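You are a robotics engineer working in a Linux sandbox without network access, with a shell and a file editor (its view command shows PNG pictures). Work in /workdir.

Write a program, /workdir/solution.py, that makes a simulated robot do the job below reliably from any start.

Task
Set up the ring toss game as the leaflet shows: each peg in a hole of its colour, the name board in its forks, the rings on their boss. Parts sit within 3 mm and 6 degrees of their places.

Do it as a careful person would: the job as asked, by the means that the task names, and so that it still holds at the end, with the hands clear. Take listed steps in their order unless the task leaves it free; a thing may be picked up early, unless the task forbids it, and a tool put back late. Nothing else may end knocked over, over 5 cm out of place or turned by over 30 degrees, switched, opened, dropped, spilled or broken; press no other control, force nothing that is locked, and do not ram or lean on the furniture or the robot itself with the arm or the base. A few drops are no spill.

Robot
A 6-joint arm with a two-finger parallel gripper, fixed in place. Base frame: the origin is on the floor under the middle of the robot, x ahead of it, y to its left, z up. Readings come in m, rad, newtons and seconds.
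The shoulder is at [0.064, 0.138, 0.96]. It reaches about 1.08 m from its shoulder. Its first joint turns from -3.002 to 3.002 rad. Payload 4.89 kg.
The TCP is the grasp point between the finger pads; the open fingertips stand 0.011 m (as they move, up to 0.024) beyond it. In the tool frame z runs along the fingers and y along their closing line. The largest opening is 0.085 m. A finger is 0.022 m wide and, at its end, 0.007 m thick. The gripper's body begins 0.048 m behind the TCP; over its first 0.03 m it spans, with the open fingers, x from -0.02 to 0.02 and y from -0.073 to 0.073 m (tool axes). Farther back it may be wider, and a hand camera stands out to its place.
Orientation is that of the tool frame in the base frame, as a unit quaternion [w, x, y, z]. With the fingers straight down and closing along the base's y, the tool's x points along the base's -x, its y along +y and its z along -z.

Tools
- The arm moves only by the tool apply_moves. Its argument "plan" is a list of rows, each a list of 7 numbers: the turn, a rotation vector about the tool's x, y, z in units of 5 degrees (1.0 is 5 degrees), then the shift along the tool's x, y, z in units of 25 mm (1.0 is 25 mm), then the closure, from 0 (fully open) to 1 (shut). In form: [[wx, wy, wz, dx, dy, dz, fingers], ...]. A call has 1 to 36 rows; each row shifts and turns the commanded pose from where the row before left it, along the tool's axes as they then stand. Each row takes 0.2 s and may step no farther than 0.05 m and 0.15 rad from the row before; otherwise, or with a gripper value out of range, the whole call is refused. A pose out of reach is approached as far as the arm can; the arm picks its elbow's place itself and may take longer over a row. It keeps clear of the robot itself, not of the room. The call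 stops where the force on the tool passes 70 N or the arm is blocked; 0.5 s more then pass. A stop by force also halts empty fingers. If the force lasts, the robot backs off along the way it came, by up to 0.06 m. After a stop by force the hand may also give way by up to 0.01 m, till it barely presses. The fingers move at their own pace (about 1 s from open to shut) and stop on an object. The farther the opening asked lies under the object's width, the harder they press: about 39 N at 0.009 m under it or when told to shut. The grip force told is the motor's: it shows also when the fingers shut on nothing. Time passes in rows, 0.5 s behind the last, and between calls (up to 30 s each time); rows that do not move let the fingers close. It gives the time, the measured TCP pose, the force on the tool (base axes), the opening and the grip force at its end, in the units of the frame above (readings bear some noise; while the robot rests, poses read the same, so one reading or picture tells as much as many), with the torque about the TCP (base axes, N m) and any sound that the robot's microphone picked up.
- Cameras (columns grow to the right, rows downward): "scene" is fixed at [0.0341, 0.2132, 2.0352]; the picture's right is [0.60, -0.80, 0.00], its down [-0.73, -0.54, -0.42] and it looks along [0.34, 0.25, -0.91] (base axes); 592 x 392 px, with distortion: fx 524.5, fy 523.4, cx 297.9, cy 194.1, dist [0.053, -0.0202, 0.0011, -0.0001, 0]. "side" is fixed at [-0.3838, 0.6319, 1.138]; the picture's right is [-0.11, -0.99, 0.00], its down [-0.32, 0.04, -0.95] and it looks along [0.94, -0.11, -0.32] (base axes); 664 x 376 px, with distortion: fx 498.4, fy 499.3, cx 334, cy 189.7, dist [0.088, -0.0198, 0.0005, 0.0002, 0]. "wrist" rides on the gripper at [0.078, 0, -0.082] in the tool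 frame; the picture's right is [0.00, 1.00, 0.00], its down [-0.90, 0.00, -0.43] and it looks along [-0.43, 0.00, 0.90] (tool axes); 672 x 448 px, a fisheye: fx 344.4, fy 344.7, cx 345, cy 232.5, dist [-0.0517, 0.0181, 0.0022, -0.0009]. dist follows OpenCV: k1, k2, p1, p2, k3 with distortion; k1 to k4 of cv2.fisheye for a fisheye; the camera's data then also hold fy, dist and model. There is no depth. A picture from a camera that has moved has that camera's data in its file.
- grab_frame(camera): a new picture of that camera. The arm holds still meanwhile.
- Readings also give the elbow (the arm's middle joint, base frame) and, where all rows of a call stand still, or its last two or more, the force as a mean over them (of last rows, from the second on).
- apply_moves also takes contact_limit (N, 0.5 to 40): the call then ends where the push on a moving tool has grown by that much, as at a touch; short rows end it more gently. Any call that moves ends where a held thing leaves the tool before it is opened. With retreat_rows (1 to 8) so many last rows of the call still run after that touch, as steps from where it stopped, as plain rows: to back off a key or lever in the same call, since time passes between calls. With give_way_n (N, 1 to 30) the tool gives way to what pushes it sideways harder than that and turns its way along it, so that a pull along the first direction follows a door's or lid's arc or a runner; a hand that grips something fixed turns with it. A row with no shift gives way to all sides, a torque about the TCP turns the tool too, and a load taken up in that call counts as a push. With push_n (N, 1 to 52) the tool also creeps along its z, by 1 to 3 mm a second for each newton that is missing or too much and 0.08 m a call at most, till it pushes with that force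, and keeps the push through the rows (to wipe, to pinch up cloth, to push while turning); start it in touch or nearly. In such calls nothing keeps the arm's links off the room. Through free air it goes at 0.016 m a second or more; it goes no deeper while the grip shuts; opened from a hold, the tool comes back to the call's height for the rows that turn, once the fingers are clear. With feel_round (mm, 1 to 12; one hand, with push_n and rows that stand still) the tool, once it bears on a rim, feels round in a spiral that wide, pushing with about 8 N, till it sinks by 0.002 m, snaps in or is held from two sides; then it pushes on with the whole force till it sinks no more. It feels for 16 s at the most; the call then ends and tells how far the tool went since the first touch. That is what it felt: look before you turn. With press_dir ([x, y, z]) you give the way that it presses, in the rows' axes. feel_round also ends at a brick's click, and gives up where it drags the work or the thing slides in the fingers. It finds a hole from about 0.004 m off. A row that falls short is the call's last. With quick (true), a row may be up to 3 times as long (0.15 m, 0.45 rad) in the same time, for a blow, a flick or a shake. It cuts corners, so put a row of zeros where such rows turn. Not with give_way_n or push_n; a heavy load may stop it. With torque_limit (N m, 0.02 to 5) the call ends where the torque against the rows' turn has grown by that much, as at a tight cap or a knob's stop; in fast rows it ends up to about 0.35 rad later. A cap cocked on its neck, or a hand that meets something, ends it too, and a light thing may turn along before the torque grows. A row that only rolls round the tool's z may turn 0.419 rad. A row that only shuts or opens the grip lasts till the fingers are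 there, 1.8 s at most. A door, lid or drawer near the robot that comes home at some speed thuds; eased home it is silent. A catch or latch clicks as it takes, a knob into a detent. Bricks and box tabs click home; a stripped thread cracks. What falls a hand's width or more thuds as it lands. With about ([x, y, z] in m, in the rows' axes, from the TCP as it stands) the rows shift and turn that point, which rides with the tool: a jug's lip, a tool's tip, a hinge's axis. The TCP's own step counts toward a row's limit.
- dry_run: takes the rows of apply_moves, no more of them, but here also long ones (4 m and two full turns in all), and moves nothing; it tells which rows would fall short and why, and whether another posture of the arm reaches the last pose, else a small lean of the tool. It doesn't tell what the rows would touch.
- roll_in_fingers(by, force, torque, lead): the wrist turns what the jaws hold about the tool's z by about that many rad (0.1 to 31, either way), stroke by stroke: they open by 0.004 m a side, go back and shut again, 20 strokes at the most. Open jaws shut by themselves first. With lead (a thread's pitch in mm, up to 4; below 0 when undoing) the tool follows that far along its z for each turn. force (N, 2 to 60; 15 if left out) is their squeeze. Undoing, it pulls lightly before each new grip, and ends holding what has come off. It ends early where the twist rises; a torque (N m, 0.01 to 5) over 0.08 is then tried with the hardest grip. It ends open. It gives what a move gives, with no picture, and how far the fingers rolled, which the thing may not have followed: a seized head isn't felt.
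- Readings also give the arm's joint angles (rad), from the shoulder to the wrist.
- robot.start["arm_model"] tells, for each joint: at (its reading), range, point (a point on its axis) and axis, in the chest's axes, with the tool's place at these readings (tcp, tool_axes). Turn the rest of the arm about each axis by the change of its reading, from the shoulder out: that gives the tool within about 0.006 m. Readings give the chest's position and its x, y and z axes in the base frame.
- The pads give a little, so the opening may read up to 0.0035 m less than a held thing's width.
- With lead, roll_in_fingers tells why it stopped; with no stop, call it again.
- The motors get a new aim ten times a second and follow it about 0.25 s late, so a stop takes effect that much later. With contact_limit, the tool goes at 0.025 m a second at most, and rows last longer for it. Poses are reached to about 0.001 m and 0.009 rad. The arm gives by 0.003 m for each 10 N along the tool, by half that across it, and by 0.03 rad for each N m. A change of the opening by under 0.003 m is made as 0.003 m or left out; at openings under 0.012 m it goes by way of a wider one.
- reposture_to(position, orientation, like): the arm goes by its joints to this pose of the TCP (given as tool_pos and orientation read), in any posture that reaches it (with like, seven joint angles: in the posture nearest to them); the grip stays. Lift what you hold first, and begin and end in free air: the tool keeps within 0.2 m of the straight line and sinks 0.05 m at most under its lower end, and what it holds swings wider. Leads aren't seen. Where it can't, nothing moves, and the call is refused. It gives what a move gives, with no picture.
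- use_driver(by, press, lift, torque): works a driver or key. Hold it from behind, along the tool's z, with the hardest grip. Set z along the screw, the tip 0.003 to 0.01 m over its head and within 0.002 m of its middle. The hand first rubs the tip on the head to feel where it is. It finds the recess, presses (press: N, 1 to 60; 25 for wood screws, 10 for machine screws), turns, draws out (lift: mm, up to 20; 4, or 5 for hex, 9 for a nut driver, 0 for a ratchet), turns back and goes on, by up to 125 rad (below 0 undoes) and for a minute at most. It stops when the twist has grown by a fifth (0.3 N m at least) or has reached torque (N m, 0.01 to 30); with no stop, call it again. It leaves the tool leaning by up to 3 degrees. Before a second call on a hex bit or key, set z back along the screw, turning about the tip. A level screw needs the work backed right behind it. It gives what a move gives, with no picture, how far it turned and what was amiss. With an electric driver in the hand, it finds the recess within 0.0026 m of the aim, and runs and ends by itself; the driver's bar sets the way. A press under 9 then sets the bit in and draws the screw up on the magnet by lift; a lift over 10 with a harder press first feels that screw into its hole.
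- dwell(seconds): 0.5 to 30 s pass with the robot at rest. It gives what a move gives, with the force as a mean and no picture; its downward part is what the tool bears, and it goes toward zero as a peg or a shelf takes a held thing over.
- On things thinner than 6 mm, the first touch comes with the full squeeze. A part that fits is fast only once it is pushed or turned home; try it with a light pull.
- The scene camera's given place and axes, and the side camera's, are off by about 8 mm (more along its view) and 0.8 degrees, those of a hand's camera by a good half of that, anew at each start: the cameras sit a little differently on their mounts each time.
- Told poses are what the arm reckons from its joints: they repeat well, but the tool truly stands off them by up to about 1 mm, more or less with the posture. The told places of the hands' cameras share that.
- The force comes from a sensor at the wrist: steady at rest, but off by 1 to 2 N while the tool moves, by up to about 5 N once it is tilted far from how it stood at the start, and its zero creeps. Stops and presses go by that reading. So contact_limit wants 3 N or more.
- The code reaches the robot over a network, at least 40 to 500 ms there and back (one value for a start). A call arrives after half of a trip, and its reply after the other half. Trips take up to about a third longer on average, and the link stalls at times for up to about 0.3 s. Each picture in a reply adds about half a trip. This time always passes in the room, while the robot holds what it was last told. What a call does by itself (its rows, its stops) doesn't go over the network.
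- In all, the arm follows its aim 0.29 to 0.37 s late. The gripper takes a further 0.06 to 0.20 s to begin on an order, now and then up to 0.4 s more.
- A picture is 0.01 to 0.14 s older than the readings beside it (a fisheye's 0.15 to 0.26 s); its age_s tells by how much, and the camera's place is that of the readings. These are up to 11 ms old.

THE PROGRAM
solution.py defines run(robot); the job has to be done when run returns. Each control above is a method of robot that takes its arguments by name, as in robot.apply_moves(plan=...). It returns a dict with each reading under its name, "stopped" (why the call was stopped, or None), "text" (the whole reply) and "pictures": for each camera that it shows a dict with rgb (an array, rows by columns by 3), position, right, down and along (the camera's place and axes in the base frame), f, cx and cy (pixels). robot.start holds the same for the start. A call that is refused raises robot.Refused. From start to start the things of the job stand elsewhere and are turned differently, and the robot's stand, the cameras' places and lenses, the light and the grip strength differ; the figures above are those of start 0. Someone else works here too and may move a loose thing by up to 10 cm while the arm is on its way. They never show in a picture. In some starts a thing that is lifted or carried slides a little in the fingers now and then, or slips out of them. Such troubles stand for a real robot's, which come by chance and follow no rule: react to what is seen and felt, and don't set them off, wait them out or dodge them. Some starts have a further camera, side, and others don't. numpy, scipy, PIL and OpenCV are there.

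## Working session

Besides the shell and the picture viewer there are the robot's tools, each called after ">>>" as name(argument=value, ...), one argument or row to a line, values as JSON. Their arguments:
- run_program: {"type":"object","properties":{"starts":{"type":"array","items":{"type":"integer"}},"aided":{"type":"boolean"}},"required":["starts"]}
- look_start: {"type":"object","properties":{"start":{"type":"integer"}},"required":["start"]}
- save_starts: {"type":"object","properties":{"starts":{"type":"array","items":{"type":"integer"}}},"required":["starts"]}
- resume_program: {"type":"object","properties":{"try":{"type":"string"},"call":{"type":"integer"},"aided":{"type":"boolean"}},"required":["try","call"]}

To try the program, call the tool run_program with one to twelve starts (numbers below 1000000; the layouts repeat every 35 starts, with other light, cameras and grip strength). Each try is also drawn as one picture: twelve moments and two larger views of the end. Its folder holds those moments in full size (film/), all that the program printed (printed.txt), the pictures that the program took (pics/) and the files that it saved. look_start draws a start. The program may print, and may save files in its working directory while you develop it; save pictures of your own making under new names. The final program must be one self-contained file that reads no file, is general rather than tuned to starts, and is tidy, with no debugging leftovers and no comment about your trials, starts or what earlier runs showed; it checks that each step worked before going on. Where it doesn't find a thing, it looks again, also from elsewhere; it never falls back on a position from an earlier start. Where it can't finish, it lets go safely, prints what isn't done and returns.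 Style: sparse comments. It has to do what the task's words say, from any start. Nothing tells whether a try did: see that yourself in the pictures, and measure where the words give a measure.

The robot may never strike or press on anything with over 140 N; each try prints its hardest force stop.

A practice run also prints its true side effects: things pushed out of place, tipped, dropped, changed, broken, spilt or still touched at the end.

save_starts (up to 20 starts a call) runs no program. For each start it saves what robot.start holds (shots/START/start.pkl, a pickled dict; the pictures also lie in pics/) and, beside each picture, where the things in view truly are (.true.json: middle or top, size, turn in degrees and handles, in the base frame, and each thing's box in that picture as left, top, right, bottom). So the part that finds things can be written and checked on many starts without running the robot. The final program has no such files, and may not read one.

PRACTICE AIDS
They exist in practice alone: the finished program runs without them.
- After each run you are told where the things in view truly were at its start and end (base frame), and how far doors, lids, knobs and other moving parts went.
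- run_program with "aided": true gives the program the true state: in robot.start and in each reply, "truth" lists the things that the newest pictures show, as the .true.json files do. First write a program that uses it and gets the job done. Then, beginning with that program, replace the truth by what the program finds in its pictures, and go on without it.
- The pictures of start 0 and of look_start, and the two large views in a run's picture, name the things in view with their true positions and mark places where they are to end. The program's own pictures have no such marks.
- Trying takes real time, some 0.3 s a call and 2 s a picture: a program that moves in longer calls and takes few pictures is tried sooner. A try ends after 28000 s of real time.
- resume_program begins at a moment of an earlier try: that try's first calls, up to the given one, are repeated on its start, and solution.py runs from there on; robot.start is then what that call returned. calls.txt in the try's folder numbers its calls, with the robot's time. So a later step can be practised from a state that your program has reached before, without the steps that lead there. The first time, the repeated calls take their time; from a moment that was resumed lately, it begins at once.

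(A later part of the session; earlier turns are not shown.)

```bash
cd /workdir && cat src/d_plan.py src/c_arm.py
```

```text
# ---------------------------------------------------------------- planning

class Grasp:
    """A tool pose in the part's frame, the width that it grips, and how much is to be said against it."""

    def __init__(self, pose, width, cost):
        self.pose, self.width, self.cost = pose, width, cost


def side_grasp(height, slant, width, depth=np.inf):
    """Across the part's y, leaning from its axis by slant, the fingers reaching at most depth past the axis."""
    R = turn(x=np.pi) @ turn(y=slant)
    outward = np.sign(slant) * np.array([np.cos(slant), 0, np.sin(slant)])
    corner = 11 * MM * abs(outward[0]) + (finger_reach(width) - PAD_MIDDLE) * outward[2]
    return shift(z=height) @ R @ shift(*-(outward * max(0, corner - depth) + (0, 0, PAD_MIDDLE)))


def ring_grasps():
    for slant, (depth, cost) in itertools.product((0, -0.26, 0.26, -0.5, 0.5), ((9 * MM, 0), (4.8 * MM, 0.3))):
        reach = finger_reach(0.068) - (depth - 5 * MM * abs(np.sin(slant))) / np.cos(slant)
        pose = shift(z=6 * MM) @ turn(x=np.pi) @ turn(y=slant) @ shift(6 * MM * np.sign(slant), 0, -reach)
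        yield Grasp(pose, 0.069, cost + abs(slant))


def sign_grasps():
    """By its faces or, where it lies on one, across its top and bottom edges."""
    for roll, slant, (x, z, cost) in itertools.product((0, np.pi), (0, -0.26, 0.26, -0.5, 0.5),
                                                       ((0, 33, 0), (-35, 40, 0.5), (35, 40, 0.5))):
        yield Grasp(shift(x * MM) @ turn(z=roll) @ side_grasp(z * MM, slant, 8 * MM), 8 * MM, cost)
    for roll, x, depth in itertools.product((0, np.pi), (0, -20, 20, -40, 40), (9, 6.5, 4.5, 3.5, 2.5)):
        pose = shift(x * MM, (depth - 4) * MM, 30 * MM) @ turn(x=-np.pi / 2) @ turn(z=roll)
        yield Grasp(pose @ shift(z=-finger_reach(0.06)), 0.06, abs(x) / 80 + 10 / depth)


def post_grasps(shape):
    """Across a peg or fork at many slants, or from end to end."""
    faces = [(0, 22 * MM), (np.pi / 2, 20 * MM)] if shape is FORK else [(0, 16 * MM)]
    length, girth = shape.length, shape.girth
    depths = [(np.inf, 0), (girth + 4 * MM, 0.2), (girth - 1.5 * MM, 0.4), (girth - 4 * MM, 1)]
    depths += [(-2 * MM, 2)] * (shape is FORK)
    for (roll, width), degrees in itertools.product(faces, range(-150, 151, 15)):
        heights = [(length - 22 * MM, 0), (length - 14 * MM, 0.1)]
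        heights += [(length / 2, 0.2), (24 * MM, 1), (length - 7 * MM, 1)] * (abs(degrees) >= 45)
        for (height, a), (depth, b) in itertools.product(heights, depths if abs(degrees) > 15 else depths[:1]):
            yield Grasp(turn(z=roll) @ side_grasp(height, np.radians(degrees), width, depth), width, a + b)
    if length < 0.08:
        across = frame((0, 0, length / 2), np.array([[0, 0, 1], [1, 0, 0], [0, 1, 0]]))
        for (roll, _), side, aside, depth in itertools.product(faces, (0, np.pi), (0, -4, 4), (1.5, 5.5)):
            back = finger_reach(length) - girth + depth * MM
            pose = turn(z=roll) @ across @ turn(z=side) @ shift(aside * MM, 0, -back)
            yield Grasp(pose, length, 1 + 0.05 * abs(aside) + 0.1 * depth)


@functools.cache
def grasps(shape):
    return list(ring_grasps() if shape is RING else sign_grasps() if shape is SIGN else post_grasps(shape))


def rolls(shape):
    """The turns about its own axis that leave a part looking the same."""
    count = {FORK: 2, SIGN: 1}.get(shape, 24)
    return [turn(z=2 * np.pi * i / count) for i in range(count)]


class Choices:
    """Poses that a part may be counted as having, or may be brought to, each with a cost."""

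    def __init__(self, shape, entries):
        entries = [(T @ R, cost, kind) for T, cost, kind in entries for R in rolls(shape)]
        self.shape = shape
        self.poses = np.array([T for T, _, _ in entries]).reshape(-1, 4, 4)
        self.costs = np.array([cost for _, cost, _ in entries])
        self.kinds = [kind for _, _, kind in entries]


class Stance:
    def __init__(self, cost, tool, opening, part, kind):
        self.cost, self.tool, self.opening, self.part, self.kind = cost, tool, opening, part, kind


class Planner:
    def __init__(self, model, world):
        self.model, self.world = model, world
        self.failed = []

    def crowding(self, tool, width, solids, own, margin=0.7 * MM):
        """How tight it is for the hand to come down to this pose and shut, and the best opening for that."""
        shut = gaps(carry(tool, hand_skin(round(width, 3))), solids)
        if shut.min() < margin:
            return None
        q = self.model.solve(tool)
        if q is None or self.model.solve(lift(tool, 0.09)) is None or gaps(self.model.spheres(q), solids, 0.1).min() < 0.07:
            return None
        options, way = [], -tool[:3, 2] if sideways(tool) else UP
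        for opening in {round(min(width + spare * MM, 0.085), 3) for spare in (16, 10, 6)}:
            skin = carry(tool, hand_skin(opening))
            room = np.min([gaps(skin + h * MM * way, solids + own, 8 * MM) for h in (0, 10, 25, 50, 90)], 0)
            room[:len(shut)] = np.minimum(room[:len(shut)], shut)
            if room.min() > margin:
                options.append((0.7 * ((1 - room / (8 * MM)) ** 2).sum(), opening))
        return min(options, default=None)

    def stance(self, choices, grasp, solids, limit=np.inf, margin=0.7 * MM):
        """The best tool pose for this grasp among the choices, if it costs less than the limit."""
        tools = choices.poses @ grasp.pose
        bounds = choices.costs + np.arccos(np.clip(-tools[:, 2, 2], -1, 1)) ** 2
        homeward = unit(self.model.points[0, :2] - tools[:, :2, 3])
        bounds += 0.15 * (1 - (tools[:, :2, 0] * homeward).sum(1)) * tools[:, 2, 2] ** 4
        bounds += 9 * ((tools[:, 2, 2] > -0.2) & ~sideways(tools))
        for T in self.failed:
            bounds += 1.0 * (np.abs(tools - T)[:, :3, 3].max(1) < 0.01) * (np.abs(tools - T)[:, :3, :3].max((1, 2)) < 0.2)
        best, limit = None, min(limit, 9)
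        for i in np.argsort(bounds):
            if bounds[i] > limit - 0.03:
                break
            found = self.crowding(tools[i], grasp.width, solids, choices.shape.at(choices.poses[i]), margin)
            if found and bounds[i] + found[0] < limit:
                limit = bounds[i] + found[0]
                best = Stance(limit, tools[i], found[1], choices.poses[i], choices.kinds[i])
        return best

    def unblocked(self, part, T, room):
        others = [s for other in self.world.parts if other is not part and not self.world.placed(other)
                  for s in other.shape.at(other.pose)]
        return gaps(carry(T, part.shape.skin), others).min(initial=1) > room

    def homes(self, part):
        """The part's vacant places and, for a new grip, the rack's free holes."""
        shape, world = part.shape, self.world
        places = world.vacancies(shape)[:1 if shape is RING else None]
        entries = [(T, 0, "place") for T in places if self.unblocked(part, T, 2 * MM)]
        if shape is SIGN:
            entries += [(lift(T, 19 * MM), 2, "slots") for T, _, _ in entries]
        if shape.length and RACK in world.located:
            holes = [world.fixtures[RACK] @ hole for hole in RACK_HOLES]
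            entries += [(T @ turn(z=a), 1.2, "rack") for T in holes for a in np.arange(4 if shape is FORK else 1) * np.pi / 4
                        if self.unblocked(part, T, 0.02) and distance(T, part.pose) > 0.01]
        return Choices(shape, entries)

    def rests(self, part):
        """Open spots where the part can be laid down and taken up again the right way."""
        shape, world, entries = part.shape, self.world, []
        solids, ways = world.solids(part), [np.eye(4)]
        regrasp = side_grasp(shape.length - 14 * MM, np.pi / 3, 2 * shape.girth, shape.girth - 1.5 * MM)
        if shape is SIGN:
            ways.append(shift(0, -0.03, shape.girth) @ turn(x=-np.pi / 2))
        elif shape.length:
            ways = [turn(z=a) @ shift(-shape.length / 2, 0, shape.girth) @ turn(y=np.pi / 2)
                    for a in np.arange(8) * np.pi / 4]
        for base in (b for b in (BOARD, TRAY, RACK) if b in world.fixtures):
            half = base.solids[0].half
            for x, y in itertools.product(*[np.linspace(0.055 - h, h - 0.055, int(h / 0.045) + 1) for h in half[:2]]):
                spot = world.fixtures[base] @ shift(x, y, 2 * half[2])
                standing = [s for s in solids if s.centre[2, 3] > spot[2, 3] or s.colour == shape.colour]
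                if gaps(carry(spot, [(0, 0, 5 * MM)]), standing, 0.1).min(initial=1) < 0.05:
                    continue
                for T in (spot @ way for way in ways):
                    cost = 2 * distance(spot, part.pose)
                    if shape.length:
                        cost += (self.crowding(T @ regrasp, 2 * shape.girth, solids, []) or [3])[0]
                    if gaps(carry(T, shape.skin), standing).min(initial=1) > 4 * MM:
                        entries += [(T @ turn(z=a), cost, "rest") for a in (0, np.pi / 2)[:1 + (shape is FORK)]]
        return Choices(shape, entries)

    def pick(self, part):
        """The best grasp from which the part can go to its place, or else somewhere handier."""
        solids, start = self.world.solids(part), Choices(part.shape, [(part.pose, 0, "pick")])
        for targets in (self.homes, self.rests):
            targets, best, limit = targets(part), None, np.inf

            def least(grasp):
                return [(c.costs + np.arccos(np.clip(-(c.poses @ grasp.pose)[:, 2, 2], -1, 1)) ** 2).min(initial=9)
                        for c in (start, targets)]

            for grasp in sorted(grasps(part.shape), key=lambda g: g.cost + sum(least(g))):
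                take = self.stance(start, grasp, solids, limit - grasp.cost - least(grasp)[1])
                put = take and self.stance(targets, grasp, solids, limit - grasp.cost - take.cost)
                if put:
                    best, limit = (grasp, take), grasp.cost + take.cost + put.cost
            if best:
                return best
        return None

    def drag(self, part):
        """Where the shut fingertips can press on a lying part, and the shift that takes it farthest into the open."""
        solids, shape = self.world.solids(part), part.shape
        skin, options = carry(part.pose, shape.skin), []
        standing = [s for s in solids if s.corners()[:, 2].max() > skin[:, 2].min() + 3 * MM]
        tight = min(gaps(skin, standing).min(), 2 * MM) - 0.7 * MM

        def ground(point):
            return min(solid.entry(point, -UP[None])[0] for solid in solids)

        points = carry(part.pose, aspect(shape, part.pose, part.middle + UP).core)[:5]
        for angle in np.arange(16) * np.pi / 8:
            way = (part.pose[:3, 0 if shape is SIGN else 2] * (1, 1, 0) + 1e-6) @ turn(z=angle)[:3, :3]
            for length in np.arange(4, 125, 4) * MM:
                move = length * unit(way)
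                room = gaps(skin + move, standing, 0.02)
                if room.min() < tight or abs(ground(points[0] + move) - ground(points[0])) > 12 * MM:
                    break
                if length > 0.01:
                    options.append((((1 - room / 0.02) ** 2).sum() + 2 * length, move))
        tools = []
        for (slant, aside), point, yaw in itertools.product(((0, 0), (0, 8), (0, -8), (0.4, 11), (-0.4, -11)),
                                                            points, np.arange(8) * np.pi / 4):
            top = skin[np.linalg.norm((skin - point)[:, :2], axis=1) < 9 * MM, 2].max()
            tool = hand_down((*point[:2], top), yaw + heading(self.world.board)) @ turn(y=slant)
            tools.append(tool @ shift(aside * MM, 0, -finger_reach(0)))
        tools = list(itertools.islice((T for T in tools if self.crowding(T, 0, solids, [], 1.5 * MM)), 12))
        for (_, move), tool in itertools.product(sorted(options, key=lambda option: option[0])[:40], tools):
            if all(self.crowding(shift(*move * t) @ tool, 0, solids, [], 1.5 * MM) for t in (1, 0.8, 0.6, 0.4, 0.2)):
                return tool, move
        raise Trouble(f"there is no room to grip a {shape.name}")

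    def put(self, part, grasp):
        solids = self.world.solids(part)
        for targets, margin in itertools.product((self.homes, self.rests), (0.7 * MM, -2 * MM)):
            if found := self.stance(targets(part), grasp, solids, margin=margin):
                return found
        raise Trouble(f"nowhere to put a {part.shape.name}")

    def free(self, tool, skin, solids, floor):
        points = carry(tool, skin)
        return points[:, 2].min() > floor and gaps(points, solids, 0.025).min() > 0.02

    def arch(self, path, skin, floor):
        """The path raised into the lowest arch that clears everything, or None."""
        solids, heights = self.world.solids(), []
        for T in path:
            z = max(T[2, 3], floor + MM - (carry(T, skin)[:, 2].min() - T[2, 3]))
            while not self.free(at_height(T, z), skin, solids, floor):
                z += 0.01
            heights.append(z)
        heights = np.r_[heights[0], maximum_filter1d(heights, 5)[1:-1], heights[-1]]
        for i, j in itertools.combinations(range(len(path)), 2):
            heights[i:j + 1] = np.maximum(heights[i:j + 1], np.linspace(heights[i], heights[j], j + 1 - i))
        path = [at_height(T, z) for T, z in zip(path, heights)]
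        return path if all(self.model.solve(T, slack=0.15) is not None for T in path[1:]) else None

    def viewpoints(self, spot, count, here, reach=0.2):
        """Tool poses from which the wrist camera sees the spot from well different sides."""
        solids, skin, options = self.world.solids(), hand_skin(0.085), []
        screens = [s for s in solids if s.gap(spot[None])[0] > 2 * MM]
        probes = spot + 0.015 * np.array([(0, 0, 0), (1, 0, 0), (-1, 0, 0), (0, 1, 0), (0, -1, 0)])
        for azimuth, slant in itertools.product(np.arange(12) * np.pi / 6, (0.15, 0.45, 0.7, 0.9)):
            ray = np.array([np.sin(slant) * np.cos(azimuth), np.sin(slant) * np.sin(azimuth), np.cos(slant)])
            for extra in np.arange(0, 0.2, 0.02):
                eye = spot + (reach + extra) * ray
                tool = hand_down(eye, azimuth) @ turn(y=0.245 - slant) @ shift(*-LENS)
                if self.free(tool, skin, solids, self.world.table + HEADROOM + 5 * MM):
                    q = self.model.solve(tool)
                    if q is not None and gaps(self.model.spheres(q), solids, 0.1).min() > 0.08:
                        hidden = np.min([s.entry(probes, unit(eye - probes)) for s in screens], 0) < reach
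                        options.append((tool, ray, 1.5 * hidden.mean() + 4 * extra + 0.5 * abs(slant - 0.4)))
                    break
        chosen = []
        while options and len(chosen) < count:
            def cost(option):
                apart = min([np.arccos(min(1, option[1] @ other[1])) for other in chosen], default=0)
                return option[2] - 2.5 * min(apart, 0.75) + 0.05 * np.linalg.norm(rotvec(invert(here) @ option[0]))

            chosen.append(options.pop(int(np.argmin([cost(option) for option in options]))))
        chosen.sort(key=lambda option: self.model.solve(option[0])[5])
        return [tool for tool, _, _ in chosen]


# ---------------------------------------------------------------- arm

class Trouble(Exception):
    pass


def sideways(tools):
    """Whether one finger is under the other. The wrist is then flipped, as it would else hang under the hand."""
    return np.abs(tools[..., 2, 1]) > 0.98


class Kinematics:
    def __init__(self, start):
        model = start["arm_model"]
        self.joints = [i for i, axis in enumerate(model["axis"]) if np.any(axis)]
        chest = frame(start["chest position"], np.array(start["chest axes"]).T)
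        self.rest = np.array(model["at"])[self.joints]
        self.range = np.array(model["range"])[self.joints]
        self.points = carry(chest, np.array(model["point"])[self.joints])
        self.axes = unit(np.array(model["axis"])[self.joints] @ chest[:3, :3].T)
        self.tool = chest @ frame(model["tcp"], np.array(model["tool_axes"]).T)

    def forward(self, q):
        T, points, axes = np.eye(4), [], []
        for point, axis, angle in zip(self.points, self.axes, q - self.rest):
            points.append(carry(T, point))
            axes.append(T[:3, :3] @ axis)
            T = T @ shift(*point) @ turn(*axis * angle) @ shift(*-point)
        return T @ self.tool, np.array(points), np.array(axes)

    def solve(self, goal, slack=0.0):
        """Joint angles for a tool pose, or None."""
        q, flip = self.rest.copy(), -1 if sideways(goal) else 1
        q[3:5] -= (flip < 0) * np.array([0.5, 2 * q[4]])
        here, there = self.tool[:2, 3] - self.points[0, :2], goal[:2, 3] - self.points[0, :2]
        q[0] += np.angle(complex(*there) / complex(*here))
        T = self.forward(q)[0]
        M = T[:3, :3].T @ goal[:3, :3]
        q[5] += np.arctan2(M[1, 0] - M[0, 1], M[0, 0] + M[1, 1])
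        for _ in range(25):
            T, points, axes = self.forward(q)
            error = np.r_[goal[:3, 3] - T[:3, 3], rotvec(goal @ invert(T))]
            if np.linalg.norm(error) < 2e-4:
                q[5] = wrap(q[5])
                margin = np.minimum(q - self.range[:, 0], self.range[:, 1] - q) + slack
                fine = margin.min() > 0.16 and margin[2] > 0.3 and flip * np.sin(q[4]) + slack > 0.35
                return q if fine else None
            J = np.vstack([np.cross(axes, T[:3, 3] - points).T, axes.T])
            step = np.linalg.solve(J.T @ J + 1e-4 * np.eye(6), J.T @ error)
            q += step * min(1.0, 0.5 / np.abs(step).max())
        return None

    def spheres(self, q):
        """Centres of the spheres that cover the forearm and the wrist."""
        T, p, axes = self.forward(q)
        hub = carry(T, [0, 0, -0.242])
        knee = hub + axes[4] * ((p[3] - hub) @ axes[4])
        t = np.linspace(0, 1, 5)[:, None]
        links = [(p[2], p[3]), (p[3], knee), (knee, hub), (hub, p[5])]
        return np.vstack([a + t * (b - a) for a, b in links])


class Arm:
    FULL_OPENING = 0.0855

    def __init__(self, robot):
        self.robot = robot
        self.reading = robot.start
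        self.model = Kinematics(robot.start)
        self.closure = float(np.clip(1 - self.width / self.FULL_OPENING, 0, 1))
        self.aim = self.pose
        self.settled = 1

    @property
    def pose(self):
        w, x, y, z = self.reading["orientation"]
        return frame(self.reading["tool_pos"], Rotation.from_quat([x, y, z, w]).as_matrix())

    @property
    def width(self):
        return self.reading["gripper_width"]

    def send(self, rows, **options):
        self.reading = self.robot.apply_moves(plan=[[float(v) for v in row] for row in rows], **options)
        return self.reading["stopped"]

    def resync(self):
        self.aim, self.settled = self.pose, 1

    def follow(self, path, step=0.04, **options):
        """Goes through the poses in straight lines; tells why it was stopped, if it was."""
        rows, T = [], self.aim
        for goal in path:
            for pose in between(T, goal, step, min(0.13, 6 * step)):
                move, T = invert(T) @ pose, pose
                rows.append([*np.degrees(rotvec(move)) / 5, *move[:3, 3] / 0.025, self.closure])
        rows += [[0] * 6 + [self.closure]] * 2
        for first in range(0, len(rows), 36):
            stopped = self.send(rows[first:first + 36], **options)
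            if stopped:
                self.resync()
                return stopped
        # Rows count from the commanded pose, which is never told; it is the mean of where the tool ends up.
        error = invert(T) @ self.pose
        if distance(T, self.pose) > 2.5 * MM or np.linalg.norm(rotvec(error)) > 0.025:
            self.resync()
        else:
            self.settled += 1
            gain = max(1 / self.settled, 0.15)
            self.aim = T @ shift(*gain * error[:3, 3]) @ turn(*gain * rotvec(error))
        return None

    def swing(self, start, goal, bow=0.0):
        """Close poses on a line, bowed towards the robot, that turn the hand the way its joints allow."""
        a, b = self.model.solve(start, slack=0.2), self.model.solve(goal, slack=0.2)
        if a is None:
            a = np.array(self.reading["joint angles"])[self.model.joints]
        if b is None:
            return []
        count = int(max(np.linalg.norm(b[3:] - a[3:]) / 0.13, (distance(start, goal) + 2 * bow) / 0.025)) + 1
        path = [start]
        for t in np.arange(1, count) / count:
            point = start[:3, 3] + t * (goal[:3, 3] - start[:3, 3])
            point += bow * np.sin(np.pi * t) * unit((self.model.points[0] - point) * (1, 1, 0))
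            path.append(frame(point, self.model.forward(a + t * (b - a))[0][:3, :3]))
        return path + [goal]

    def reposture(self, goal):
        like = np.array(self.reading["joint angles"], float)
        like[self.model.joints] = self.model.solve(goal, slack=0.2)
        x, y, z, w = Rotation.from_matrix(goal[:3, :3]).as_quat()
        self.reading = self.robot.reposture_to(position=goal[:3, 3].tolist(), like=like.tolist(),
                                               orientation=[float(v) for v in (w, x, y, z)])
        self.resync()

    def grip(self, opening):
        closure = float(np.clip(1 - opening / self.FULL_OPENING, 0, 1))
        if abs(closure - self.closure) > 0.01:
            self.closure = closure
            self.send([[0] * 6 + [closure]])

    def feel_round(self):
        stopped = self.send([[0] * 6 + [self.closure]] * 3, push_n=9, feel_round=6,
                            press_dir=[float(v) for v in -self.pose[2, :3]])
        self.resync()
        return stopped
```

```bash
cd /workdir && cat src/a_geom.py src/b1_model.py src/b2_view.py
```

```text
"""Sets up the ring toss game in the leaflet's order: forks, name board, pegs, rings."""
import collections
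import copy
import functools
import itertools

import cv2
import numpy as np
from scipy.ndimage import maximum_filter1d
from scipy.spatial.transform import Rotation

MM = 0.001
UP = np.array([0.0, 0.0, 1.0])


# ---------------------------------------------------------------- geometry

def shift(x=0.0, y=0.0, z=0.0):
    T = np.eye(4)
    T[:3, 3] = x, y, z
    return T


def turn(x=0.0, y=0.0, z=0.0):
    T = np.eye(4)
    T[:3, :3] = cv2.Rodrigues(np.array([x, y, z], float))[0]
    return T


def frame(origin, axes):
    T = shift(*origin)
    u, _, vt = np.linalg.svd(axes)
    T[:3, :3] = u @ vt
    return T


def invert(T):
    out = np.eye(4)
    out[:3, :3] = T[:3, :3].T
    out[:3, 3] = -T[:3, 3] @ T[:3, :3]
    return out


def carry(T, points):
    return np.asarray(points, float) @ T[:3, :3].T + T[:3, 3]


def rotvec(R):
    return Rotation.from_matrix(R[:3, :3]).as_rotvec()


def heading(T):
    return np.arctan2(T[1, 0], T[0, 0])


def lean(T):
    return np.arccos(np.clip(T[2, 2], -1, 1))


def distance(A, B):
    return np.linalg.norm(A[:3, 3] - B[:3, 3])


def at_height(T, z):
    return shift(z=z - T[2, 3]) @ T


def lift(T, dz):
    return shift(z=dz) @ T


def hand_down(point, yaw):
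    """Tool pose with the fingers straight down and the camera's side facing yaw."""
    return shift(*point) @ turn(z=yaw) @ turn(x=np.pi)


def unit(v):
    return v / (np.linalg.norm(v, axis=-1, keepdims=True) + 1e-12)


def wrap(angle, period=2 * np.pi):
    return (angle + period / 2) % period - period / 2


def between(A, B, step, angle):
    """Evenly spaced poses from just after A up to B."""
    spin = rotvec(invert(A) @ B)
    count = int(max(distance(A, B) / step, np.linalg.norm(spin) / angle)) + 1
    return [shift(*(B - A)[:3, 3] * t) @ A @ turn(*spin * t) for t in np.arange(1, count + 1) / count]


class Solid:
    """A box, or an upright cylinder inside that box, between two corners given in mm."""

    def __init__(self, low, high, round_=False, colour=None):
        self.round, self.colour = round_, colour
        self.half = (np.array(high) - low) * MM / 2
        self.radius = np.linalg.norm(self.half)
        self.centre = shift(*(np.array(high) + low) * MM / 2)

    def at(self, T):
        moved = copy.copy(self)
        moved.centre = T @ self.centre
        return moved

    def local(self, points):
        return (points - self.centre[:3, 3]) @ self.centre[:3, :3]

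    def gap(self, points):
        q = np.abs(self.local(points))
        if self.round:
            q = np.stack([np.hypot(q[:, 0], q[:, 1]), q[:, 2]], 1) - self.half[1:]
        else:
            q = q - self.half

    def entry(self, origins, rays, margin=0.0):
        """How far each ray runs till it enters the solid."""
        o, d, half = self.local(origins), rays @ self.centre[:3, :3] + 1e-12, np.maximum(self.half + margin, 1e-4)
        a, b = (-half - o) / d, (half - o) / d
        enter, leave = np.minimum(a, b).max(-1), np.maximum(a, b).min(-1)
        if self.round:
            o, d = o[..., :2], d[..., :2]
            middle = -(o * d).sum(-1) / (d * d).sum(-1)
            spare = half[0] ** 2 - ((o + middle[..., None] * d) ** 2).sum(-1)
            chord = np.sign(spare) * np.sqrt(np.abs(spare) / (d * d).sum(-1))
            enter, leave = np.maximum(enter, middle - chord), np.minimum(leave, middle + chord)
        return np.where((enter < leave) & (leave > 0), enter, np.inf)

    def corners(self):
        return carry(self.centre, self.half * list(itertools.product((-1, 1), repeat=3)))

    def surface(self, step):
        grid = np.meshgrid(*[np.linspace(-1, 1, int(np.ceil(2 * h / step)) + 1) for h in self.half])
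        q = np.stack(grid, -1).reshape(-1, 3)
        q = q[np.abs(q).max(1) > 0.999]
        if self.round:
            q[:, :2] = unit(q[:, :2]) * np.abs(q[:, :2]).max(1, keepdims=True)
        return carry(self.centre, q * self.half)

    def border(self, inset):
        """Points round the top face, that far inside its edge."""
        t, one = np.linspace(-0.85, 0.85, 7), np.ones(7)
        sides = np.vstack([np.c_[t, one], np.c_[t, -one], np.c_[one, t], np.c_[-one, t]])
        xy = sides * self.half[:2] - np.fix(sides) * np.minimum(inset, self.half[:2])
        return carry(self.centre, np.c_[xy, np.full(len(xy), self.half[2])])


def gaps(points, solids, far=0.04):
    """How near the points come to each solid, counted up to far."""
    low, high = points.min(0) - far, points.max(0) + far
    out = np.full(len(solids), far)
    for i, solid in enumerate(solids):
        middle, reach = solid.centre[:3, 3], np.abs(solid.centre[:3, :3]) @ solid.half
        if (middle + reach > low).all() and (middle - reach < high).all():
            out[i] = min(far, solid.gap(points).min())
    return out


# ---------------------------------------------------------------- the game's parts (mm)

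TENON = 14 * MM
BOARD_TOP = 24 * MM
HOLES = [(("yellow", "blue", "red")[(col - row) % 3], -110 + 75 * col, 62 - 72 * row)
         for row in range(3) for col in range(3)]
BOSS = (118, -80)
SLOT_FLOOR = 50


def circle(radius, z=0.0, x=0.0, y=0.0, count=24):
    a = np.arange(count) * 2 * np.pi / count
    return np.c_[x + radius * np.cos(a), y + radius * np.sin(a), np.full(count, z)] * MM


def cylinder(radius, low, high, x=0, y=0, colour=None):
    return Solid((x - radius, y - radius, low), (x + radius, y + radius, high), True, colour)


def poses(points):
    return [shift(*np.array(point) * MM) for point in points]


class Shape:
    """A kind of thing: solids for collisions, coloured convex pieces for its outline, and for a part
    points along its core, half its thickness and its places on the board."""

    def __init__(self, name, solids, pieces, core=(), girth=0.0, places=(), length=0.0):
        self.name, self.solids, self.pieces = name, solids, pieces
        self.colour = pieces[0][0]
        self.core, self.girth, self.length = np.array(core, float) * MM, girth * MM, length * MM
        self.places = poses(places)
        self.skin = np.vstack([s.surface(4 * MM if len(core) else 0.05) for s in solids])

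    def at(self, T):
        return [s.at(T) for s in self.solids]


def peg_shape(colour, length):
    profile = ((7.2, 14.4), (7.8, 15.4), (7.8, length - 5.5), (6.2, length - 2.3), (4.2, length - 0.3))
    body = np.vstack([circle(*ring) for ring in profile])
    core = [(0, 0, z) for z in ((14 + length) / 2, *np.linspace(20, length - 7, 4))]
    return Shape(colour + " peg", [cylinder(8, 14, length, colour=colour), cylinder(5, 0, 14)], [(colour, body)],
                 core, 8, [(x, y, 10) for c, x, y in HOLES if c == colour], length)


def fork_shape():
    stem = Solid((-10, -11, 14), (10, 11, SLOT_FLOOR))
    prongs = [Solid((-10, y, SLOT_FLOOR - 1), (10, y + 6.5, 75)) for y in (-11, 4.5)]
    return Shape("fork", [Solid((-10, -11, 14), (10, 11, 75), colour="green"), cylinder(5, 0, 14)],
                 [("green", s.corners()) for s in [stem, *prongs]],
                 [(0, 0, z) for z in (40, 21, 30, 50, 58)], 10, [(-115, 112, 10), (45, 112, 10)], 75)


def sign_shape():
    solids = [Solid((-100, -4, 12), (100, 4, 60)), Solid((-69, -4, 0), (69, 4, 13))]
    shape = Shape("name board", solids, [("white", solids[0].corners()[1::2])],
                  [(x, 0, 60) for x in (0, -90, -45, 45, 90)], 4, [(-35, 112, 48)])
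    shape.face = solids[0]
    return shape


def sign_side(side):
    """One printed side of the name board."""
    shape = Shape(SIGN.name, SIGN.solids, [("white", s.corners()[s.corners()[:, 1] * side > 0]) for s in SIGN.solids],
                  [(x, 4 * side, z) for x in (0, -90, -45, 45, 90) for z in (20, 52)], 4)
    shape.face = Solid((-100, -24, 0), (100, 24, 4)).at(shift(z=36 * MM) @ turn(x=-side * np.pi / 2))
    return shape


def aspect(shape, T, eye):
    """What shows of a part: of the name board only what faces up is bright enough."""
    if shape is not SIGN or abs(T[2, 2]) > 0.7:
        return shape
    return SIGN_SIDES[int(carry(invert(T), eye)[1] > 0)]


def ring_shape():
    body = np.vstack([circle(29.5 + 6 * np.cos(a), 6 + 6 * np.sin(a), count=40) for a in np.linspace(-1.2, 1.2, 7)])
    shape = Shape("ring", [cylinder(35, 0, 12, colour="orange")], [("orange", body)],
                  circle(29.5, 6, count=10) / MM, 6, [(*BOSS, z) for z in (24, 36, 48)])
    shape.skin = np.vstack([circle(29.5 + 6 * np.cos(a), 6 + 6 * np.sin(a), count=40) for a in np.arange(8) * np.pi / 4])
    return shape


def slab_shape(name, colour, slab, *others):
    return Shape(name, [slab, *others], [(colour, slab.corners())])


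PEGS = {colour: peg_shape(colour, length) for colour, length in (("blue", 94), ("yellow", 79), ("red", 64))}
FORK, SIGN, RING = fork_shape(), sign_shape(), ring_shape()
SIGN_SIDES = [sign_side(-1), sign_side(1)]
STEPS = [FORK, SIGN, *PEGS.values(), RING]

BOARD = Shape("board",
              [Solid((-160, -135, 0), (160, 135, 24)), cylinder(21, 24, 60, *BOSS), cylinder(15, 60, 68, *BOSS),
               *[cylinder(21, 23, 24, x, y, colour) for colour, x, y in HOLES]],
              [(colour, circle(21, 24, x, y, 40)) for colour, x, y in HOLES])
RACK = slab_shape("rack", "brown", Solid((-80, -80, 0), (80, 80, 22)))
RACK_HOLES = poses(itertools.product((-50, 0, 50), (-50, 0, 50), [8]))
TRAY = slab_shape("tray", "brown", Solid((-123, -113, 0), (123, 110, 8)),
                  *[cylinder(13, 8, 22, x) for x in (-50, 50)],
                  *[Solid((x - 9, y, 8), (x + 9, y + 7, 18)) for x in (-45, 45) for y in (63, 80)])
CLIPS = shift(0, 75 * MM, 8 * MM)
LEAFLET = slab_shape("leaflet", "white", Solid((-210, 0, -1), (210, 297, 0), colour="white").at(turn(x=np.pi / 3)),
                     Solid((-210, 0, 0), (210, 180, 1)))
BEHIND_BOARD = shift(y=183 * MM)
TABLE = Solid((-900, -500, -60), (900, 700, 0))


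# ---------------------------------------------------------------- the hand (tool frame)

HEADROOM = 0.115
LENS = np.array([0.078, 0.0, -0.082])
PAD_MIDDLE = 5 * MM
HAND_BODY = [Solid((-20, -42, -90), (20, 42, -48)), cylinder(42, -190, -62), Solid((35, -22, -125), (104, 22, -66))]


def finger_reach(opening):
    """How far the fingertips stand beyond the TCP."""
    return np.sqrt(0.057 ** 2 - (opening / 2 - 0.005) ** 2) - 0.0325


def finger_solids(opening):
    """Tip, pad and the three links behind them, for both fingers."""
    h, tip = opening / 2 / MM, finger_reach(opening) / MM
    joint, knuckle = np.array([0, h + 25.7, tip - 51]), np.array([0, min(55.5 + 0.3 * h, 62.5), -63 - 0.57 * h])
    link = joint - knuckle
    along = shift(*knuckle * MM) @ turn(x=np.arctan2(-link[1], link[2]))
    one = [Solid((-11, h, tip - 10), (11, h + 7.5, tip)), Solid((-11, h, tip - 38), (11, h + 11.5, tip - 10)),
           Solid((-18, h, -50), (18, h + 34, tip - 38)), Solid((-14, -12, 0), (14, 7, np.linalg.norm(link))).at(along),
           Solid((-14, 30, -95), (14, knuckle[1] + 7, knuckle[2]))]
    return [solid.at(turn(z=a)) for solid in one for a in (0, np.pi)]


@functools.cache
def hand_skin(opening):
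    solids = finger_solids(opening) + HAND_BODY
    steps = [4, 4, 6, 6] + [10] * 6 + [12] * 3
    return np.vstack([solid.surface(step * MM) for solid, step in zip(solids, steps)])


# ---------------------------------------------------------------- pictures

def ramp(x, a, b):
    return np.clip((x - a) / (b - a), 0, 1)


# hues (degrees), least saturation across them, most saturation, least value, channel mix for edges
PAINTS = {"red": ((-20, 14), (0.42, 0.55), 2, 0.1, (1, -1, 0)),
          "orange": ((15, 36), (0.66, 0.56), 2, 0.5, (1, -0.3, -0.7)),
          "yellow": ((33, 64), (0.74, 0.38), 2, 0.25, (0.3, 0.7, -1)),
          "green": ((62, 180), (0.36, 0.25, 0.15, 0.15, 0.25), 2, 0.07, (-1, 1, 0)),
          "blue": ((195, 255), (0.28, 0.28), 2, 0.08, (-1, 0, 1)),
          "white": ((-70, 310), (-1, -1), 0.25, 0.3, (-0.7, 0, 1)),
          "brown": ((12, 33), (0.2, 0.2), 0.72, 0.1, (0.5, -1, 0))}
VIVID = ("red", "orange", "yellow", "green", "blue")


class View:
    def __init__(self, picture, mount=None, hand=()):
        self.rgb = np.asarray(picture["rgb"], np.float32)
        self.told = frame(picture["position"], np.c_[picture["right"], picture["down"], picture["along"]])
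        self.focal = np.array([picture["f"], picture.get("fy", picture["f"])])
        self.middle = np.array([picture["cx"], picture["cy"]])
        self.k = np.r_[picture.get("dist", ()), np.zeros(5)]
        self.fisheye = picture.get("model") == "fisheye"
        self.hand = list(hand)
        self.maps = {}
        self.remount(np.eye(4) if mount is None else mount)

    def remount(self, mount):
        self.pose = self.told @ mount
        self.eye = self.pose[:3, 3]

    def seen_from(self, T):
        """The same picture with its camera given in the frame T, and nothing taken as hidden."""
        view = copy.copy(self)
        view.told, view.hand = invert(T) @ self.pose, []
        view.remount(np.eye(4))
        return view

    def project(self, points):
        q, k = (points - self.eye) @ self.pose[:3, :3], self.k
        r = np.hypot(q[..., 0], q[..., 1]) + 1e-12
        if self.fisheye:
            t = np.minimum(np.arctan2(r, q[..., 2]), 1.5)
            s = t * t
            xy = q[..., :2] * (t * (1 + s * (k[0] + s * (k[1] + s * (k[2] + s * k[3])))) / r)[..., None]
        else:
            depth = np.maximum(q[..., 2], r / 1.2)
            x, y = q[..., 0] / depth, q[..., 1] / depth
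            s = x * x + y * y
            g = 1 + s * (k[0] + s * (k[1] + s * k[4]))
            xy = np.stack([x * g + 2 * k[2] * x * y + k[3] * (s + 2 * x * x),
                           y * g + k[2] * (s + 2 * y * y) + 2 * k[3] * x * y], -1)
        return xy * self.focal + self.middle

    def rays(self, pixels):
        xy = (np.asarray(pixels, float) - self.middle) / self.focal
        if self.fisheye:
            xy = cv2.fisheye.undistortPoints(xy[:, None], np.eye(3), self.k[:4])
        else:
            xy = cv2.undistortPoints(xy[:, None], np.eye(3), self.k[:5])
        return unit(np.c_[xy[:, 0], np.ones(len(xy))]) @ self.pose[:3, :3].T

    def inside(self, pixels, border=4):
        height, width = self.rgb.shape[:2]
        u, v = pixels[..., 0], pixels[..., 1]
        ok = (u > border) & (v > border) & (u < width - 1 - border) & (v < height - 1 - border)
        return ok & (np.linalg.norm((pixels - self.middle) / self.focal, axis=-1) < 0.93)

    def sees(self, points, others=(), colour=None):
        """Whether each point is in plain view, and not seen against something else of its colour."""
        ok = self.inside(self.project(points))
        depths = np.linalg.norm(points - self.eye, axis=1)
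        rays = (points - self.eye) / depths[:, None]
        for solids, margin in ((self.hand, 1.5 * MM), (others, -0.5 * MM)):
            for solid in solids:
                middle = solid.centre[:3, 3] - self.eye
                near = ok & (middle @ middle - (rays @ middle) ** 2 < (solid.radius + 3 * MM) ** 2)
                if near.any():
                    alike = colour is not None and solid.colour == colour
                    entry = solid.entry(self.eye, rays[near], 1.5 * MM if alike else margin)
                    ok[near] = np.isinf(entry) if alike else entry > depths[near]
        return ok

    @staticmethod
    def sample(image, pixels):
        flat = pixels.reshape(-1, 2).astype(np.float32)
        if not len(flat):
            return np.zeros(pixels.shape[:-1] + image.shape[2:])
        padded = np.vstack([flat, np.zeros((-len(flat) % 512, 2), np.float32)]).reshape(-1, 512, 2)
        out = cv2.remap(image, padded, None, cv2.INTER_LINEAR).reshape((-1,) + image.shape[2:])
        return out[:len(flat)].reshape(pixels.shape[:-1] + image.shape[2:])

    def map(self, kind, colour=None):
        if (kind, colour) not in self.maps:
            self.maps[kind, colour] = getattr(self, "make_" + kind)(colour).astype(np.float32)
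        return self.maps[kind, colour]

    def make_hsv(self, _):
        return cv2.cvtColor(cv2.GaussianBlur(self.rgb, (0, 0), 0.7) / 255, cv2.COLOR_RGB2HSV)

    def make_paint(self, colour):
        """From 0 to 1, how surely each pixel has this colour."""
        hue, saturation, value = cv2.split(self.map("hsv"))
        (low, high), least, most, darkest, _ = PAINTS[colour]
        hue = (hue + 60) % 360 - 60
        vividness = np.minimum(saturation - np.interp(hue, np.linspace(low, high, len(least)), least), most - saturation)
        return (ramp(np.minimum(hue - low, high - hue), -2.5, 2.5) * ramp(vividness, -0.06, 0.06)
                * ramp(value, 0.75 * darkest, 1.25 * darkest))

    def make_contrast(self, colour):
        return cv2.GaussianBlur(self.rgb @ np.array(PAINTS[colour][4], np.float32), (0, 0), 0.6)

    def make_patch(self, colour):
        """The pixels of this colour, with highlights, print and the forks' dark slots filled in."""
        size = {"green": 15, "white": 9}.get(colour, 3)
        mask = (self.map("paint", colour) > 0.5).astype(np.uint8)
        return cv2.morphologyEx(mask, cv2.MORPH_CLOSE, np.ones((size, size)))

    def make_depth(self, colour):
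        """How many pixels deep each pixel lies in a patch of this colour."""
        return cv2.distanceTransform(self.map("patch", colour).astype(np.uint8), cv2.DIST_L2, 5)

    def make_painted(self, _):
        return cv2.dilate(np.max([self.map("paint", colour) for colour in VIVID], 0), np.ones((3, 3)))
```

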